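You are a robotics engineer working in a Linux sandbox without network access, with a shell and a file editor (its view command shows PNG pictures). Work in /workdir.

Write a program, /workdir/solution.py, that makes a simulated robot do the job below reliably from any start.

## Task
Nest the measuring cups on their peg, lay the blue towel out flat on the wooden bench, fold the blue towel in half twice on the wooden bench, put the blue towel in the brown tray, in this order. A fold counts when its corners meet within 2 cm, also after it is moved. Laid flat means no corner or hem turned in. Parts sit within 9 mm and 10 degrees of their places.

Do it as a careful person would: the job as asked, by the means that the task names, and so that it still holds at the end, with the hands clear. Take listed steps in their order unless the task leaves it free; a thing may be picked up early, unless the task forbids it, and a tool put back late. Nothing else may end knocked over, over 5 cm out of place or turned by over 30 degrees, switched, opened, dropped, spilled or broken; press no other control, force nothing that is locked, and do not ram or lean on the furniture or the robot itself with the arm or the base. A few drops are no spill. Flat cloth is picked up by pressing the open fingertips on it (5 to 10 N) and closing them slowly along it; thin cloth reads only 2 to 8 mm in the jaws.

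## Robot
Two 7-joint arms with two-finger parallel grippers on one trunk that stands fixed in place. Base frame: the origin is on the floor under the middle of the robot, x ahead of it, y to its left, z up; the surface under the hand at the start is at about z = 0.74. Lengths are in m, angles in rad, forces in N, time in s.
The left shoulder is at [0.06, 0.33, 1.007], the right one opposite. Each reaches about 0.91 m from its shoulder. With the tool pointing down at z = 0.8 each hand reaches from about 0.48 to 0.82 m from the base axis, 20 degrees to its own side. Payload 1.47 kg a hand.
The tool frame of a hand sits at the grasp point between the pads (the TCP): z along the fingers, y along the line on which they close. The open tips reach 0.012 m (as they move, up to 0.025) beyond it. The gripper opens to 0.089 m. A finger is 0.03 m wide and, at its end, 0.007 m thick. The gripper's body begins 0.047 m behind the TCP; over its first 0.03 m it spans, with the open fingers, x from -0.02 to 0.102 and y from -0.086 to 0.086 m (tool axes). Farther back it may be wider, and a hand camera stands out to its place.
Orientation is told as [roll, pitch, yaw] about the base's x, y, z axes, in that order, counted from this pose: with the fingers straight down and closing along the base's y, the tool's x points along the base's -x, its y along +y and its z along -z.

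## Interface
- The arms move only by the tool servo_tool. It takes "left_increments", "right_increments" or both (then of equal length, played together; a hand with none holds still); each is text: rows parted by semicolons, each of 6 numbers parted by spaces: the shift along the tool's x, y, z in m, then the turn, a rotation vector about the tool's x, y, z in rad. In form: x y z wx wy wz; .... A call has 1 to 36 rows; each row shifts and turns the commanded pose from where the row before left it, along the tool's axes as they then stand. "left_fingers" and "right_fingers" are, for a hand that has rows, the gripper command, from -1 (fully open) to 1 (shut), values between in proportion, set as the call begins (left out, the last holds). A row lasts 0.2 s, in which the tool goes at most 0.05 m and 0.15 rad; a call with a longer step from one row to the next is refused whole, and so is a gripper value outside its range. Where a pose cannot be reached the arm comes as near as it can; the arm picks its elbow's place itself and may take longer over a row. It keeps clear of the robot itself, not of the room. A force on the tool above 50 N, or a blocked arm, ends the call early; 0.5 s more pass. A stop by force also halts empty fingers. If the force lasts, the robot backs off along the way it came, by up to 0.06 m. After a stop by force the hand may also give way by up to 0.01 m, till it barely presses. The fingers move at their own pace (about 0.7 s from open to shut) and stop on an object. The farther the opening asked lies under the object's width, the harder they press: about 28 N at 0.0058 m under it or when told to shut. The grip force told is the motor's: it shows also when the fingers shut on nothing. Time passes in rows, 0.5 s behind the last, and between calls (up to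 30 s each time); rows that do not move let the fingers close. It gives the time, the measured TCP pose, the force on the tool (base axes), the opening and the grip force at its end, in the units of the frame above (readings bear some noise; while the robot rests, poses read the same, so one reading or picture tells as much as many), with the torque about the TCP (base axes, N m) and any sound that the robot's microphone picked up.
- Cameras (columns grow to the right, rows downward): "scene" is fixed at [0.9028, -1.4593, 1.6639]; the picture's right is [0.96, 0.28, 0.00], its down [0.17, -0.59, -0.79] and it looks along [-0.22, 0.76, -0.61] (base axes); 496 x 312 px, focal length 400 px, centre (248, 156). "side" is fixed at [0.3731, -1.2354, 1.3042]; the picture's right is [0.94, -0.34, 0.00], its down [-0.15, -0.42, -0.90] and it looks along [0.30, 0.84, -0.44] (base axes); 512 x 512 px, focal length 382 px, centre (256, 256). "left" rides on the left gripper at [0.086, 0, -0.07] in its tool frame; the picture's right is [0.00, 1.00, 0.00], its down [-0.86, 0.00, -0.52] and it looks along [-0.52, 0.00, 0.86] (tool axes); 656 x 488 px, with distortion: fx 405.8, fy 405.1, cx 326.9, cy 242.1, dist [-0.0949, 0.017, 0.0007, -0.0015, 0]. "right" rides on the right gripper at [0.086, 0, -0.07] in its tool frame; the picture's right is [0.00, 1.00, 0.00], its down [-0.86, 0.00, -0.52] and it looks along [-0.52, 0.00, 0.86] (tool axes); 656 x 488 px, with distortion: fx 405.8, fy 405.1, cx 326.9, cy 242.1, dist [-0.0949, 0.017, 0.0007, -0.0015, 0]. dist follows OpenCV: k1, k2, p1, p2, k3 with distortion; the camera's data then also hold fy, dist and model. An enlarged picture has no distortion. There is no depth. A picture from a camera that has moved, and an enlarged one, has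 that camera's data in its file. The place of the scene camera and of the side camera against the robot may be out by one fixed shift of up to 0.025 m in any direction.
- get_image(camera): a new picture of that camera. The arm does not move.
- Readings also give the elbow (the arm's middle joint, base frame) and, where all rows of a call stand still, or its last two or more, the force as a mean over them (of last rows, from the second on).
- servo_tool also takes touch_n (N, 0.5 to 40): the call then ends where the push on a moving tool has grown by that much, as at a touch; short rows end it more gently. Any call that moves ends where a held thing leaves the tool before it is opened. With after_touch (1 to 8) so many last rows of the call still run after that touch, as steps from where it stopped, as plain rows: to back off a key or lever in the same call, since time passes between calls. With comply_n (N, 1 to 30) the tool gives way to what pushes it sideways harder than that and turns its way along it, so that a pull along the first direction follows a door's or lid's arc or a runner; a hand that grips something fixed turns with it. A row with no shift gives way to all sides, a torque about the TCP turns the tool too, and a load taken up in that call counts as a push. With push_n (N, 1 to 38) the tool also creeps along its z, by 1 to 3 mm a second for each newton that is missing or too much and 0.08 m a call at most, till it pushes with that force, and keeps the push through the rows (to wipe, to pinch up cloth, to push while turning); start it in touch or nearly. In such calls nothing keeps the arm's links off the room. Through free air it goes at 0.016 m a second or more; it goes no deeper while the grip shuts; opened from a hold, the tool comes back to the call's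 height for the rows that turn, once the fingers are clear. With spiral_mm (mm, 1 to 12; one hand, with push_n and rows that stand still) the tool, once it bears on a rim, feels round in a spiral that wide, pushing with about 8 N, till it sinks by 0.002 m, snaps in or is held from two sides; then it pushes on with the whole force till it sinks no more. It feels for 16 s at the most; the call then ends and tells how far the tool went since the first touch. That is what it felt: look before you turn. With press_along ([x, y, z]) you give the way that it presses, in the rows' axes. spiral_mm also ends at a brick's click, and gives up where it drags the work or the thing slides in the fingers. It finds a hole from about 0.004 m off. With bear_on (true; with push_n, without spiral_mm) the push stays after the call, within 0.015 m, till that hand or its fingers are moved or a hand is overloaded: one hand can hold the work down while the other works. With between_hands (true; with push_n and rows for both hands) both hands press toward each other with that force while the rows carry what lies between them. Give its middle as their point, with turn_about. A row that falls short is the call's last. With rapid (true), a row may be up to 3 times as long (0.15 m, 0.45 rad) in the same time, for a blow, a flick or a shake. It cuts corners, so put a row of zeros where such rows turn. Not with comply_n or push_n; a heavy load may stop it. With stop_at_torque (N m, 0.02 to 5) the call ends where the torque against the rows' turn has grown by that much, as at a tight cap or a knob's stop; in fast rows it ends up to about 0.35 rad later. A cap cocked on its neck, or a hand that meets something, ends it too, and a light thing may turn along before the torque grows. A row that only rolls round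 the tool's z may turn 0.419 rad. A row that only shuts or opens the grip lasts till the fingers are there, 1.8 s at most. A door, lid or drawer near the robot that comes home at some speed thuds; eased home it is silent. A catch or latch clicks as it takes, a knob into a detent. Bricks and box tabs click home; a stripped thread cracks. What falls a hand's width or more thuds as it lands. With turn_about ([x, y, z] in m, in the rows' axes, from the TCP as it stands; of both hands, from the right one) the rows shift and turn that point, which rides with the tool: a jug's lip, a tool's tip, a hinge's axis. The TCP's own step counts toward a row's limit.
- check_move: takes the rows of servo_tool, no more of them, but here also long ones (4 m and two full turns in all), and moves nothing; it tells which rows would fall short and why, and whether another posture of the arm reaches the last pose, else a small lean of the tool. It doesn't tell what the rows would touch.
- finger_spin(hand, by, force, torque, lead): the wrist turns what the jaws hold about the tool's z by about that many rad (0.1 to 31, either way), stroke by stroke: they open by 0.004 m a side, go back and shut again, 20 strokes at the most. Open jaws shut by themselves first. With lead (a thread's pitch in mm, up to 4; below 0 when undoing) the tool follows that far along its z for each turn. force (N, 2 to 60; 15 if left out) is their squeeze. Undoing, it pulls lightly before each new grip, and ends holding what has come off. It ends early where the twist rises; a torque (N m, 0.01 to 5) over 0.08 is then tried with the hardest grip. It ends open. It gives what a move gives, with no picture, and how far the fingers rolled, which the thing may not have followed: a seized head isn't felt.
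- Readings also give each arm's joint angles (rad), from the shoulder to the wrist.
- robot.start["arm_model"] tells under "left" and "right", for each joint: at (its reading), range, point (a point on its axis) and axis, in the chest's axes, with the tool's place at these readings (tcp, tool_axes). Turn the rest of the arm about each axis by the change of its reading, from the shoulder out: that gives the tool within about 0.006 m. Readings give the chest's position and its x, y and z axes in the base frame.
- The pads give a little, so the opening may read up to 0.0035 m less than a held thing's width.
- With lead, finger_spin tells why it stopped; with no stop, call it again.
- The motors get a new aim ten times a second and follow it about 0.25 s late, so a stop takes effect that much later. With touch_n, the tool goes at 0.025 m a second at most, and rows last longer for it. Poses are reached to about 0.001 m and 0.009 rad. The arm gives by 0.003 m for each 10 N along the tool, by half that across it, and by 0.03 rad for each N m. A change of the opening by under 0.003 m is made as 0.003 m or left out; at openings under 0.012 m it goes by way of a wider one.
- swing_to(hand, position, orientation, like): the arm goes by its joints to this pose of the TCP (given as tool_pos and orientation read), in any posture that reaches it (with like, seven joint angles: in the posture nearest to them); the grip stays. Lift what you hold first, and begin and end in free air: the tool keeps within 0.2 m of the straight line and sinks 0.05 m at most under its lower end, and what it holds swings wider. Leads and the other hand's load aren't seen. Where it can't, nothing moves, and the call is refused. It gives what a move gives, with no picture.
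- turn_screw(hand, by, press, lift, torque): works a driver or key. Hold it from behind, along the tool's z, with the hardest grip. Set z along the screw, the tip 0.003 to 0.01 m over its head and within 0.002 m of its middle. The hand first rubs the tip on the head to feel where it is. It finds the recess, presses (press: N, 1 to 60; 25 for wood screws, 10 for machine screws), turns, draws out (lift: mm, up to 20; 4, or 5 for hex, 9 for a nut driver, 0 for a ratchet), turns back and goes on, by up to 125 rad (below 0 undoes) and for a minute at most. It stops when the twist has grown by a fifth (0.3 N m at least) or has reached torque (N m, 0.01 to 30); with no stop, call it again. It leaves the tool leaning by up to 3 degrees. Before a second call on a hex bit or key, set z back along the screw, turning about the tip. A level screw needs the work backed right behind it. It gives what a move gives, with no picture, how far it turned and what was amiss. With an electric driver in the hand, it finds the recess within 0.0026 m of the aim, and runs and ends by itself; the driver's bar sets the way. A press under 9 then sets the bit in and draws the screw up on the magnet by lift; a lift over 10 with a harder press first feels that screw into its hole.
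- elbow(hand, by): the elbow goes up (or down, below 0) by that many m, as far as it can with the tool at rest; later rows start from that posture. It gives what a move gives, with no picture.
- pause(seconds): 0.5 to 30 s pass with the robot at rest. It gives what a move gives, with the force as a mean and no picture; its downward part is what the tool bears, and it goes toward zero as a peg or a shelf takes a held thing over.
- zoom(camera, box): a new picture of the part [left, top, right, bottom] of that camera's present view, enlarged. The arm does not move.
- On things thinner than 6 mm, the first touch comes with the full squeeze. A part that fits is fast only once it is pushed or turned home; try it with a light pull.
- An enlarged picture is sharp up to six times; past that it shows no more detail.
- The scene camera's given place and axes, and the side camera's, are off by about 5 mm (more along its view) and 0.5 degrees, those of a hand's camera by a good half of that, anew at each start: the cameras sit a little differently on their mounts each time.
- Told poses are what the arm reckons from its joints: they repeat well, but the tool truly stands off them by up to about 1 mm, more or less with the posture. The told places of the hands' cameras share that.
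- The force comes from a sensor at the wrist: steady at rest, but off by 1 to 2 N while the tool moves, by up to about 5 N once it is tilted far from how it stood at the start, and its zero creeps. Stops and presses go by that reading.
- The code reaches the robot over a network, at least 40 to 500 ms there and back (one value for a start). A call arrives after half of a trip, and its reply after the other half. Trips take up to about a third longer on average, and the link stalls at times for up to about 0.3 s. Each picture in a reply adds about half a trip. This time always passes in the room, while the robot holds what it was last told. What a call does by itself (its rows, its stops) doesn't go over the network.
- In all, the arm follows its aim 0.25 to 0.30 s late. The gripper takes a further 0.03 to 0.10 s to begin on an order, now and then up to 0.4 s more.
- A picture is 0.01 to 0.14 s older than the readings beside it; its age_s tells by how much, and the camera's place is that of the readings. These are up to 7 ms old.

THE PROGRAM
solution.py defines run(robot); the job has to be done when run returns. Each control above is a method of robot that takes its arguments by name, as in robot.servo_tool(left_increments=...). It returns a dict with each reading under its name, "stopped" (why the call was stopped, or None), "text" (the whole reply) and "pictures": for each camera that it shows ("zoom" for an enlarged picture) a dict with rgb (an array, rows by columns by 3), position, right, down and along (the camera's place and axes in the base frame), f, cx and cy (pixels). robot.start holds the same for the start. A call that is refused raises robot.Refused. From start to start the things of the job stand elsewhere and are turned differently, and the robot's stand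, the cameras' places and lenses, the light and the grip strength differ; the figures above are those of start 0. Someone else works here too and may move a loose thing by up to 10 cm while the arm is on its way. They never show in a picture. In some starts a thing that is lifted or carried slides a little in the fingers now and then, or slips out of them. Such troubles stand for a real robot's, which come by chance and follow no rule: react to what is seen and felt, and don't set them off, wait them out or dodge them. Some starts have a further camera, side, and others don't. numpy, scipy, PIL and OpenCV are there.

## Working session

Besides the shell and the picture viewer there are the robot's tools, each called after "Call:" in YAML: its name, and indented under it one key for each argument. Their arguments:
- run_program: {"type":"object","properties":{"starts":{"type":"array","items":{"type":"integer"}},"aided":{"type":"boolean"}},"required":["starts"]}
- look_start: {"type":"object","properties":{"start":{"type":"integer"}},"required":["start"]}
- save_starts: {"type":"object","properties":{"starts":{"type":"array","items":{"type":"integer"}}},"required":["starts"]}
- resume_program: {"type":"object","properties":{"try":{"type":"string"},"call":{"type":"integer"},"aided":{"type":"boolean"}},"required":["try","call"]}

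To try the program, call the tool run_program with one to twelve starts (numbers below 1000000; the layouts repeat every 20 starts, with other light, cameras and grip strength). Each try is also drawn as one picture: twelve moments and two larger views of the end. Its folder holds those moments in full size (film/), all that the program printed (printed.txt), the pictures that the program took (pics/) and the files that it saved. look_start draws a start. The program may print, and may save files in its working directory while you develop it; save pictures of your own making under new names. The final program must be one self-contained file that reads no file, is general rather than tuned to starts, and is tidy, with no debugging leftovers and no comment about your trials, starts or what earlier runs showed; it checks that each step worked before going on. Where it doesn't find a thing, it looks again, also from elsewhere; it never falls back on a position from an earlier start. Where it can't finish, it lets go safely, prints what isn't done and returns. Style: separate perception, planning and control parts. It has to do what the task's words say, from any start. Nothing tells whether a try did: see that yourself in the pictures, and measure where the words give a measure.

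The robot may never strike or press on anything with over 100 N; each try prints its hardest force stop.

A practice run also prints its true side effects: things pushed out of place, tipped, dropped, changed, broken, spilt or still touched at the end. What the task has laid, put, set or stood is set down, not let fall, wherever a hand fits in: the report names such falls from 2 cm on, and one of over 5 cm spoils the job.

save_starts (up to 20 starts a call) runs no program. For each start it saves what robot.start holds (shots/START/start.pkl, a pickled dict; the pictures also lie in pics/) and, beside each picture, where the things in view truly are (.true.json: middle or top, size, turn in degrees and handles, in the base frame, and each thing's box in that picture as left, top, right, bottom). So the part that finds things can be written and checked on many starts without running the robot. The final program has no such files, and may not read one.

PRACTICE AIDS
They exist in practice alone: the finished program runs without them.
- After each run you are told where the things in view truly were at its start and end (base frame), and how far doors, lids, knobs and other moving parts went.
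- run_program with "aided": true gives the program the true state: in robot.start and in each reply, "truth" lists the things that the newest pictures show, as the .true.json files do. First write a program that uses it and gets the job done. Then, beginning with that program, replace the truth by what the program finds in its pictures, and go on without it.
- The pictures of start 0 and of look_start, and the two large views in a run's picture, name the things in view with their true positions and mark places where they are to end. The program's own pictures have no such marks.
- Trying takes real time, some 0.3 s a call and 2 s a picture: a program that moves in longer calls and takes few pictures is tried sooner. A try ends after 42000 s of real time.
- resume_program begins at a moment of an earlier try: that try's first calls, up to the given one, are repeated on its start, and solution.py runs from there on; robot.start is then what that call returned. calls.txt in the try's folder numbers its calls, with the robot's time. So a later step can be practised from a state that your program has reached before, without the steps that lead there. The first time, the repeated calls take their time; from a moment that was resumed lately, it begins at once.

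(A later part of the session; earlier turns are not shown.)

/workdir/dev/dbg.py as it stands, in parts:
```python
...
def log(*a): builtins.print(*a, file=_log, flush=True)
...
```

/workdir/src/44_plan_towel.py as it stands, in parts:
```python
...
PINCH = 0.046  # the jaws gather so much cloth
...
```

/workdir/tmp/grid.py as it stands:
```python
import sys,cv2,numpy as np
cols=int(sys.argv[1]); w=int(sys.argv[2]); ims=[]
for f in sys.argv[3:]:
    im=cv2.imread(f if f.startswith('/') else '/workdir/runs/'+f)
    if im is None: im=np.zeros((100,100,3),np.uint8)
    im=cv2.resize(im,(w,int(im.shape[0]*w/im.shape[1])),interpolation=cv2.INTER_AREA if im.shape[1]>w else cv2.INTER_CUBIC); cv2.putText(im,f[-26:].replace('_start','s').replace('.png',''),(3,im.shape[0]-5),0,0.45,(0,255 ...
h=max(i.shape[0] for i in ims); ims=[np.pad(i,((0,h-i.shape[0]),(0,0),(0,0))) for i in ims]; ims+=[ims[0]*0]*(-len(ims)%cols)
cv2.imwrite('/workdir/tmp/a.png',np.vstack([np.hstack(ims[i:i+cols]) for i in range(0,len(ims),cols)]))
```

```bash
cd /workdir; cat > sum.sh <<'EOF'
#!/bin/bash
# usage: sum.sh RUN starts...
r=$1; shift
for s in "$@"; do echo "=== $s"; grep -v '^#' runs/${r}_start$s/log.txt | sed -n '/^CUPS/,$p' | grep -v "TOWEL\|QUAD\|SHAKEN\|SCENE\|PEEK\|SHOT\|  M \|^TRAY" | sed -E -e 's/^LOOK ([0-9]+) call ([0-9]+) t=([0-9]+) held \[\] area ([0-9.]+) open ([0-9.]+).*/\nL\1 c\2 o\5/' -e "s/  PINCH \{'left': ([0-9.]+), 'right': ([0-9.]+).*/P\1\/\2/" -e 's/  SPAN ([0-9.]+).*/S\1/' -e 's/ best .* faces/ f/; s/ took.*//; s/ACTION//; s/np.float64//g; s/ lean \[\(0.0\), \(0.0\)\]//; s/array//g; s/(CURLS \[[^]]*\]).*/\1/; s/ call [0-9]+//; s/(ERR [a-z12]+) .*(max4 [0-9]+).*(top [0-9.]+).*/\1 \2 \3/; s/NO WAY.*/NO WAY/; s/, /,/g; s/ +/ /g' | tr '\n' '|' | sed -e 's/||/\n/g' -e 's/|/ /g'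 | cut -c1-220; echo; done
EOF
./sum.sh 041 54 52 55
```

```text
=== 54
CUPS True ATTEMPT 0 lane 0.032 width 0.430 [0.481 0.042] 0.0
L1 c94 o0.32  blind 0.78 f [-1,-1] P0.0032/0.0035 S0.334
L2 c115 o0.43  edge 0.16 f [1,1] P0.0032/0.0029 S0.201
L3 c136 o0.47  hem -0.66 f [1,1] P0.0026/0.0029 S0.286  COVER 1.00 False
L4 c156 o0.75  smooth far [([148., 4.]),([158., 4.])]
L5 c163 o1.0  CORNERS [[5,1,0],[8,6,20],[-2,4,0],[2,4,0]] near [0,3] flat True  smooth near [([-9.,-1.]),([-1., 0.])]
L6 c170 o1.0  CORNERS [[4,1,0],[7,6,21],[-1,4,0],[2,4,0]] near [0,3] flat True  CURLS [3,4,2,16]  hem -0.96 f [-1,-1] P0.0029/0.0
L7 c190 o0.94  CORNERS [[5,2,0],[5,12,21],[7,-2,0],[2,2,0]] near [0,3] flat False  hem -0.92 f [1,1] P0.0019/0.0019 S0.296  COVER 0.99 True
L8 c209 o0.8  smooth far [([127., 6.]),([141., 8.])]
L9 c216 o1.0  CORNERS [[4,3,0],[4,7,19],[1,6,0],[0,3,0]] near [0,3] flat True  smooth near [([-8.,-2.]),([-2., 1.])]
L10 c223 o1.0  CORNERS [[3,2,0],[5,8,19],[2,5,0],[1,2,0]] near [0,3] flat True  CURLS [1,4,6,16]  edge -0.25 f [1,1] P0.0026/0.0029 S0.263
L11 c252 o0.67  hem -0.91 f [1,1] P0.0016/0.0016
L12 c272 o0.37  blind 0.59 f [-1,-1] P0.0038/0.0038 S0.265
L13 c295 o0.44  edge 0.61 f [1,1] P0.0038/0.0026 S0.334
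L14 c316 o0.79  hem -0.79 f [1,1] P0.0032/0.0029 S0.296  COVER 1.00 True
L15 c335 o0.76  smooth far [([152., 1.]),([155., -1.])]
L16 c343 o0.99  CORNERS [[0,4,3],[21,18,21],[4,-1,0],[15,16,0]] near [1,2] flat False  smooth near [([-6., 0.]),([-4.,-1.])]
L17 c350 o1.0  CORNERS [[-1,3,4],[16,15,21],[4,-1,0],[17,16,0]] near [1,2] flat False  hem -0.87 f [-1,-1] P0.0019/0.0026 S0.295  COVER 1.00 True
L18 c369 o0.76  smooth far [([161., 5.]),([159., 6.])]
L19 c376 o1.0  CORNERS [[4,6,0],[18,24,0],[1,-3,2],[5,6,12]] near [0,3] flat False  smooth near [([-4.,-2.]),([-6., 2.])]
L20 c383 o1.0  CORNERS [[3,6,0],[18,23,0],[2,-3,2],[3,2,9]] near [0,3] flat False  hem -0.93 f [1,1] P0.0019/0.0019 S0.295  COVER 1.00 True
L21 c402 o0.8  smooth far [([132., -2.]),([129., 0.])]
L22 c409 o1.0  CORNERS [[5,8,0],[18,22,0],[-1,-3,3],[8,2,11]] near [0,3] flat False  smooth near [([-3.,-1.]),([-7., 1.])]
L23 c416 o1.0  CORNERS [[5,7,0],[18,21,0],[-1,-2,3],[5,0,8]] near [0,3] flat False  edge -0.24 f [1,1] P0.0032/0.0019 S0.259
L24 c437 o0.61  hem -0.93 f [1,1] P0.0029/0.0125 S0.258  COVER 1.00 True
L25 c458 o0.8  smooth far [([128., 3.]),([133., 1.])]
L26 c465 o0.99  CORNERS [[3,8,0],[19,24,0],[-1,-4,2],[17,4,16]] near [0,3] flat False  smooth near [([-7., 0.]),([-3.,-1.])]
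L27 c472 o1.0  CORNERS [[2,7,0],[17,23,0],[0,-4,1],[8,5,11]] near [0,3] flat False  CURLS [7,13,18,0]  fold1 P0.0032/0.0029
L28 c500 o0.51 ERR fold1 max4 337 top 0.755 RESULT 1 -> 2 t=985 white short [6,4] tray 0.00  fold2  CLOSED 0.0045  CLASP 0.007  CLASP 0.0045
L29 c536 o0.26 ERR fold2 max4 61 top 0.777 RESULT 2 -> 0 t=1050 white short [20] tray 0.00 ATTEMPT 1 lane 0.032 width 0.430 [0.481 0.042] 0.0
L30 c538 o0.26  edge -0.11 f [-1,-1] P0.0032/0.0026 S0.179
L31 c559 o0.37  blind 0.68 f [-1,-1] P0.0099/0.0035 S0.185
L32 c580 o0.45  blind 0.61 f [1,1] P0.0026/0.0
L33 c594 o0.45  edge -0.13 f [-1,-1] P0.0026/0.0026 S0.198
L34 c615 o0.51  edge 0.36 f [1,1] P0.0/0.0026
L35 c629 o0.5  edge 0.30 f [1,1] P0.0026/0.0035 S0.185
L36 c650 o0.57  edge -0.19 f [-1,-1] P0.0029/0.0029 S0.335
L37 c673 o0.77  hem -0.83 f [1,1] P0.0029/0.0
L38 c689 o0.78  edge -0.12 f [-1,-1] P0.0029/0.0038 S0.253
L39 c710 o0.52  edge -0.16 f [-1,-1] P0.0048/0.0048 S0.258
L40 c731 o0.49  blind 0.57 f [-1,-1] P0.0099/0.0048 S0.223
L41 c752 o0.4  blind 0.73 f [-1,-1] P0.0026/0.0051 S0.285
L42 c775 o0.36  blind 0.50 f [1,1] P0.0032/0.0026 S0.282
L43 c796 o0.69  hem -0.25 f [-1,-1] P0.0032/0.0029 S0.296  COVER 1.00 True
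L44 c815 o0.72  smooth far [([176., -7.]),([167., -9.])]
L45 c822 o1.0  CORNERS [[-1,-1,0],[2,-1,0],[3,7,0],[13,18,20]] near [1,2] flat True  smooth near [([-2.,-1.]),([-8., 1.])]
L46 c829 o1.0  CORNERS [[-1,-1,0],[2,-3,0],[2,8,0],[13,18,20]] near [1,2] flat True  CURLS [6,2,22,0]  hem -0.89 f [-1,-1] P0.0032/0.0019 S0.297  COVER 1.00 True
L47 c856 o0.77  smooth far [([147., 4.]),([151., 7.])]
L48 c863 o1.0  CORNERS [[3,1,0],[11,7,21],[1,6,0],[2,6,0]] near [0,3] flat True  smooth near [([-6.,-2.]),([-4., 1.])]
L49 c870 o1.0  CORNERS [[2,1,0],[11,7,22],[1,6,0],[2,7,0]] near [0,3] flat True  CURLS [6,2,5,19]  hem -0.92 f [1,1] P0.0019/0.0019 S0.296  COVER 1.00 True
L50 c895 o0.8  smooth far [([137., 8.]),([139., 12.])]
L51 c902 o1.0  CORNERS [[2,0,1],[16,9,23],[3,5,0],[0,10,0]] near [0,3] flat True  smooth near [([-6.,-2.]),([-3., 1.])]
L52 c909 o1.0  CORNERS [[1,-1,1],[17,11,23],[3,5,0],[0,10,0]] near [0,3] flat True  CURLS [8,1,6,21]  edge -0.23 f [-1,-1] P0.0026/0.0029 S0.255
L53 c938 o0.66  hem -0.82 f [1,1] P0.0029/0.0026 S0.296  COVER 0.95 True
L54 c959 o0.79  smooth far [([140., 13.]),([145., 11.])]
L55 c966 o1.0  CORNERS [[2,1,3],[16,10,22],[0,6,0],[1,9,0]] near [0,3] flat True  smooth near [([-6.,-2.]),([-4., 1.])]
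L56 c973 o1.0  CORNERS [[1,1,1],[17,11,22],[2,5,0],[1,8,0]] near [0,3] flat True  CURLS [7,1,5,21]  hem -0.89 f [-1,-1] P0.0032/0.0026 S0.297  COVER 1.00 True
L57 c998 o0.78  smooth far [([148., -4.]),([148., 0.])]
L58 c1007 o0.99  CORNERS [[1,0,0],[2,0,0],[5,5,0],[3,9,12]] near [1,2] flat True  smooth near [([-1.,-1.]),([-9., 1.])]
L59 c1014 o1.0  CORNERS [[1,-1,0],[2,-2,0],[1,5,0],[3,10,12]] near [1,2] flat True  CURLS [4,2,14,1]  fold1 P0.0029/0.0029
L60 c1044 o0.51 ERR fold1 max4 339 top 0.75 RESULT 1 -> 2 t=2109 blue short [5,12] tray 0.00  fold2  CLOSED 0.0045  CLASP 0.0045
L61 c1074 o0.25 ERR fold2 max4 32 top 0.761 RESULT 2 -> 3 t=2166 blue short [12] tray 0.00  carry [0.525 0.043] [0.995 0.105]  SCOOP 0.0064
L62 c1094 o0.26 ERR tray max4 30 top 0.77 RESULT 3 -> 4 t=2200 blue short [15] tray 1.00 END () t=2203 

=== 52
CUPS True ATTEMPT 0 lane -0.094 width 0.534 [ 0.481 -0.054] 0.0
L1 c139 o0.3  blind 1.07 f [-1,-1] lean [(0.07),(0.0)] P0.0028/0.0028 S0.267
L2 c160 o0.42  edge 0.13 f [1,1] P0.0028/0.0028 S0.336
L3 c181 o0.49  hem -0.41 f [-1,-1] P0.0016/0.0032
L4 c201 o0.45  edge 0.17 f [-1,-1] P0.0037/0.0021 S0.233
L5 c222 o0.68  hem -0.82 f [1,1] P0.0023/0.0023 S0.215  COVER 1.00 True
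L6 c241 o0.7  smooth far [([163.,-12.]),([165.,-10.])]
L7 c248 o0.91  CORNERS [[14,53,0],[20,15,0],[7,3,0],[8,4,1]] near [0,3] flat False  hem -0.82 f [-1,-1] P0.0021/0.0028 S0.295  COVER 0.98 True
L8 c267 o0.73  smooth far [([160., 31.]),([187., 66.])]
L9 c277 o1.0  CORNERS [[15,16,0],[3,3,7],[3,2,4],[8,-3,1]] near [1,2] flat False  hem -0.68 f [1,1] P0.0007/0.0032
L10 c293 o0.96  CORNERS [[-4,16,0],[8,10,-14],[4,1,1],[6,-1,1]] near [1,2] flat False  edge 0.08 f [-1,-1] lean [(0.3),(0.0)] P0.0028/0.0023 S0.264
L11 c314 o0.72  hem -0.39 f [-1,-1] P0.0028/0.0037 S0.28  COVER 1.00 True
L12 c335 o0.74  smooth far [([168.,-24.]),([169.,-22.])]
L13 c346 o1.0  CORNERS [[2,5,6],[20,19,0],[-3,1,0],[10,4,4]] near [0,3] flat False  smooth near [([-6.,-3.]),([-4., 4.])]
L14 c355 o1.0  CORNERS [[1,5,6],[21,19,0],[-1,3,0],[8,4,2]] near [0,3] flat False  hem -0.85 f [-1,-1] P0.0021/0.0021 S0.295  COVER 1.00 True
L15 c375 o0.73  smooth far [([142., 12.]),([167., -8.])]
L16 c384 o0.98  CORNERS [[-2,1,0],[8,10,10],[6,5,0],[23,41,0]] near [1,2] flat False  hem -0.91 f [1,1] P0.0023/0.0028 S0.296  COVER 1.00 True
L17 c403 o0.8  smooth far [([141., 8.]),([141., 7.])]
L18 c410 o1.0  CORNERS [[0,0,0],[12,13,14],[3,3,0],[18,31,0]] near [1,2] flat False  smooth near [([-6.,-2.]),([-4., 2.])]
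L19 c417 o1.0  CORNERS [[0,-1,0],[4,10,11],[2,4,0],[18,32,0]] near [1,2] flat False  edge -0.24 f [-1,-1] P0.0023/0.0028 S0.256
L20 c440 o0.71  hem -0.88 f [1,1] P0.0023/0.0032 S0.295  COVER 1.00 True
L21 c459 o0.8  smooth far [([138., 9.]),([145., 10.])]
L22 c466 o1.0  CORNERS [[0,0,0],[7,7,12],[1,3,1],[3,4,0]] near [1,2] flat True  smooth near [([-6.,-2.]),([-4., 1.])]
L23 c473 o1.0  CORNERS [[1,0,0],[5,8,11],[0,3,0],[2,4,0]] near [1,2] flat True  CURLS [11,5,0,4]  fold1 P0.0032/0.0032
L24 c503 o0.5 ERR fold1 max4 341 top 0.755 RESULT 1 -> 2 t=970 blue short [11,9] tray 0.00  FORCED redo ATTEMPT 1 lane -0.094 width 0.534 [ 0.481 -0.054] 0.0
L25 c505 o0.5  hem -0.98 f [1,1] P0.006/0.0028 S0.297
L26 c525 o0.29  blind 0.55 f [1,1] P0.0085/0.0032 S0.305
L27 c546 o0.3  blind 0.60 f [1,1] P0.0129/0.0021 S0.335
L28 c567 o0.39  edge -0.06 f [-1,-1] P0.0028/0.0028 S0.19
L29 c588 o0.46  hem -0.36 f [-1,-1] P0.0032/0.0028 S0.291  COVER 1.00 False
L30 c610 o0.77  smooth far [([156.,-11.]),([153.,-11.])]
L31 c617 o1.0  CORNERS [[2,7,7],[2,2,0],[0,-2,0],[3,3,5]] near [0,3] flat True  smooth near [([-4.,-1.]),([-6., 2.])]
L32 c626 o1.0  CORNERS [[2,7,7],[2,2,0],[2,-2,0],[3,3,4]] near [0,3] flat True  CURLS [9,8,2,0]  fold1 P0.0028/0.0032
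L33 c658 o0.51 ERR fold1 max4 341 top 0.759 RESULT 1 -> 2 t=1284 white short [6,6] tray 0.00  fold2  CLOSED 0.0023  CLASP 0.0028
L34 c688 o0.37 ERR fold2 max4 313 top 0.787 RESULT 2 -> 0 t=1343 white short [11] tray 0.00 ATTEMPT 2 lane -0.094 width 0.534 [ 0.481 -0.054] 0.0
L35 c690 o0.37  edge -0.14 f [-1,-1] P0.0039/0.0071 S0.166
L36 c711 o0.34  edge -0.06 f [-1,-1] P0.0039/0.0069 S0.148
L37 c732 o0.29  edge 0.07 f [-1,-1] P0.0039/0.0064 S0.154
L38 c753 o0.31  blind 0.78 f [-1,-1] P0.0044/0.0099 S0.156
L39 c774 o0.27  blind 0.84 f [-1,-1] P0.0028/0.0103 S0.154
L40 c795 o0.35  blind 0.70 f [1,1] P0.0023/0.0071 S0.218
L41 c816 o0.46  edge -0.14 f [-1,-1] P0.0028/0.0023 S0.162
L42 c837 o0.48  hem -0.40 f [-1,-1] P0.0028/0.0037 S0.296  COVER 1.00 False
L43 c857 o0.77  smooth far [([157., -9.]),([148.,-13.])]
L44 c865 o1.0  CORNERS [[0,1,0],[3,1,0],[3,4,0],[4,6,11]] near [1,2] flat True  smooth near [([-2.,-1.]),([-8., 2.])]
L45 c872 o1.0  CORNERS [[0,2,0],[4,0,0],[1,5,0],[4,6,11]] near [1,2] flat True  CURLS [4,5,11,3]  fold1 P0.0032/0.0028
L46 c904 o0.5 ERR fold1 max4 340 top 0.764 RESULT 1 -> 0 t=1793 blue short [9,11] tray 0.00 ATTEMPT 3 lane -0.094 width 0.534 [ 0.481 -0.054] 0.0
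L47 c906 o0.5  hem -0.93 f [1,1] P0.0039/0.0044 S0.295
L48 c926 o0.23  blind 0.50 f [1,1] P0.0028/0.0039 S0.285
L49 c947 o0.42  blind 0.56 f [1,1] P0.0028/0.012 S0.303
L50 c968 o0.75  edge 0.02 f [-1,-1] P0.0023/0.0032 S0.282
L51 c989 o0.77  edge -0.22 f [1,1] P0.0023/0.0028 S0.258
L52 c1010 o0.69  hem -0.91 f [1,1] P0.0032/0.0023 S0.287  COVER 1.00 True
L53 c1029 o0.79  smooth far [([142., 5.]),([140., 5.])]
L54 c1036 o1.0  CORNERS [[4,4,0],[2,1,0],[2,1,0],[3,7,6]] near [0,3] flat True  smooth near [([-4.,-1.]),([-6., 1.])]
L55 c1043 o1.0  CORNERS [[2,4,0],[3,1,0],[3,2,0],[1,6,4]] near [0,3] flat True  CURLS [7,7,2,2]  fold1 P0.0028/0.0028
L56 c1073 o0.51 ERR fold1 max4 336 top 0.748 RESULT 1 -> 2 t=2131 white short [7,8] tray 0.00  fold2  CLOSED 0.0044  CLASP 0.0044
L57 c1103 o0.26 ERR fold2 max4 19 top 0.768 RESULT 2 -> 3 t=2187 white short [12] tray 0.00  carry [ 0.526 -0.053] [0.995 0.1 ]  SCOOP 0.0055
L58 c1123 o0.26 ERR tray max4 16 top 0.764 RESULT 3 -> 4 t=2221 white short [10] tray 1.00 END () t=2224 

=== 55
CUPS True ATTEMPT 0 lane -0.017 width 0.449 [0.478 0.003] 0.0
L1 c120 o0.28  blind 0.81 f [-1,-1] P0.0036/0.0036 S0.336
L2 c141 o0.46  hem -0.81 f [1,1] P0.0011/0.0031 S0.261
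L3 c162 o0.3  edge 0.07 f [-1,-1] P0.0031/0.0039 S0.279
L4 c186 o0.42  edge -0.09 f [1,1] P0.0028/0.0028 S0.338
L5 c207 o0.54  blind 0.58 f [1,1] P0.0031/0.0028 S0.308
L6 c230 o0.52  blind 0.68 f [-1,-1] P0.0028/0.0031 S0.303
L7 c253 o0.43  edge 0.43 f [1,1] P0.0031/0.002 S0.335
L8 c274 o0.49  edge -0.18 f [-1,-1] P0.0048/0.0028 S0.308
L9 c295 o0.61  hem -0.91 f [1,1] P0.002/0.0025 S0.256  COVER 1.00 True
L10 c314 o0.69  edge -0.24 f [-1,-1] P0.0025/0.0028 S0.261
L11 c337 o0.66  hem -0.31 f [-1,-1] lean [(0.15),(0.0)] P0.0025/0.0008 S0.297  COVER 0.33 True
L12 c357 o0.33  blind 0.62 f [1,1] P0.0031/0.0039 S0.257
L13 c378 o0.49  hem -0.32 f [-1,-1] P0.0028/0.0031 S0.255  COVER 1.00 False
L14 c400 o0.71  smooth far [([169., 10.]),([182., 3.])]
L15 c407 o0.99  CORNERS [[-1,2,5],[14,12,13],[4,0,3],[15,17,0]] near [1,2] flat False  smooth near [([-10., 0.]),([-0.,-1.])]
L16 c414 o1.0  CORNERS [[-1,3,5],[6,8,11],[4,0,3],[15,18,0]] near [1,2] flat False  hem -0.87 f [-1,-1] P0.0/0.0025
L17 c428 o0.97  CORNERS [[2,11,5],[7,7,11],[4,0,3],[16,17,0]] near [1,2] flat False  hem -0.94 f [1,1] P0.0025/0.002 S0.295  COVER 1.00 True
L18 c447 o0.81  smooth far [([130., 10.]),([138., 13.])]
L19 c456 o1.0  CORNERS [[2,5,4],[10,12,14],[4,2,4],[0,5,0]] near [1,2] flat True  smooth near [([-8.,-3.]),([-2., 2.])]
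L20 c465 o1.0  CORNERS [[2,4,4],[6,10,12],[2,2,4],[2,6,0]] near [1,2] flat True  CURLS [13,2,6,6]  fold1 P0.0028/0.0028
L21 c493 o0.52 ERR fold1 max4 339 top 0.756 RESULT 1 -> 2 t=993 blue short [13,11] tray 0.00  fold2  CLOSED 0.0039  CLASP 0.0045
L22 c523 o0.26 ERR fold2 max4 25 top 0.762 RESULT 2 -> 0 t=1052 blue short [19] tray 0.00 ATTEMPT 1 lane -0.017 width 0.449 [0.478 0.003] 0.0
L23 c525 o0.26  edge -0.20 f [1,1] P0.0039/0.0028 S0.188
L24 c546 o0.47  edge -0.21 f [-1,-1] P0.0031/0.0028 S0.191
L25 c567 o0.47  hem -0.97 f [1,1] P0.0025/0.002 S0.293  COVER 1.00 False
L26 c587 o0.83  smooth far [([153., -5.]),([150., -2.])]
L27 c594 o0.99  CORNERS [[-1,4,3],[8,7,10],[5,-1,2],[-5,8,1]] near [1,2] flat True  smooth near [([-7.,-1.]),([-3., 1.])]
L28 c601 o0.99  CORNERS [[0,7,3],[6,5,9],[4,1,3],[-3,10,1]] near [1,2] flat True  CURLS [10,4,7,10]  fold1 P0.0028/0.0031
L29 c631 o0.51 ERR fold1 max4 341 top 0.752 RESULT 1 -> 2 t=1287 blue short [11,8] tray 0.00  fold2  CLOSED 0.0045  CLASP 0.0045
L30 c661 o0.25 ERR fold2 max4 19 top 0.762 RESULT 2 -> 3 t=1341 blue short [13] tray 0.00  carry [ 0.524 -0.001] [0.996 0.087]  SCOOP 0.0053
L31 c681 o0.26 ERR tray max4 17 top 0.763 RESULT 3 -> 4 t=1380 blue short [10] tray 0.96 END () t=1383 
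```

```bash
cd /workdir; for s in 52 58 59 62; do grep -h "SHOT\|CLOSED" runs/041_start$s/log.txt | cut -c1-18 | tr '\n' ' '; echo; done; python3 tmp/grid.py 4 440 041_start52/{map_33,shot_01,shot_02,map_34}.png 041_start58/{map_16,shot_01,map_17,shot_02}.png 041_start59/{map_26,shot_05,shot_06,map_27}.png 041_start62/{map_26,shot_01,shot_02,map_27}.png
```

```text
  CLOSED 0.0023   SHOT 1 tent [[0.   SHOT 2 both [[0.   CLOSED 0.0044   SHOT 3 tent [[0.   SHOT 4 both [[0.   SHOT 5 scooped [ 
  CLOSED 0.0028   SHOT 1 tent [[0.   CLOSED 0.0041   SHOT 2 tent [[0.   SHOT 3 both [[0.   SHOT 4 scooped [ 
  CLOSED 0.0048   SHOT 1 tent [[0.   SHOT 2 both [[0.   SHOT 3 scooped [   SHOT 4 scooped [   CLOSED 0.0028   SHOT 5 tent [[0.   SHOT 6 both [[0.   CLOSED 0.006   SHOT 7 tent [[0.   SHOT 8 both [[0.   SHOT 9 scooped [ 
  CLOSED 0.0028   SHOT 1 tent [[0.   SHOT 2 both [[0. 
```

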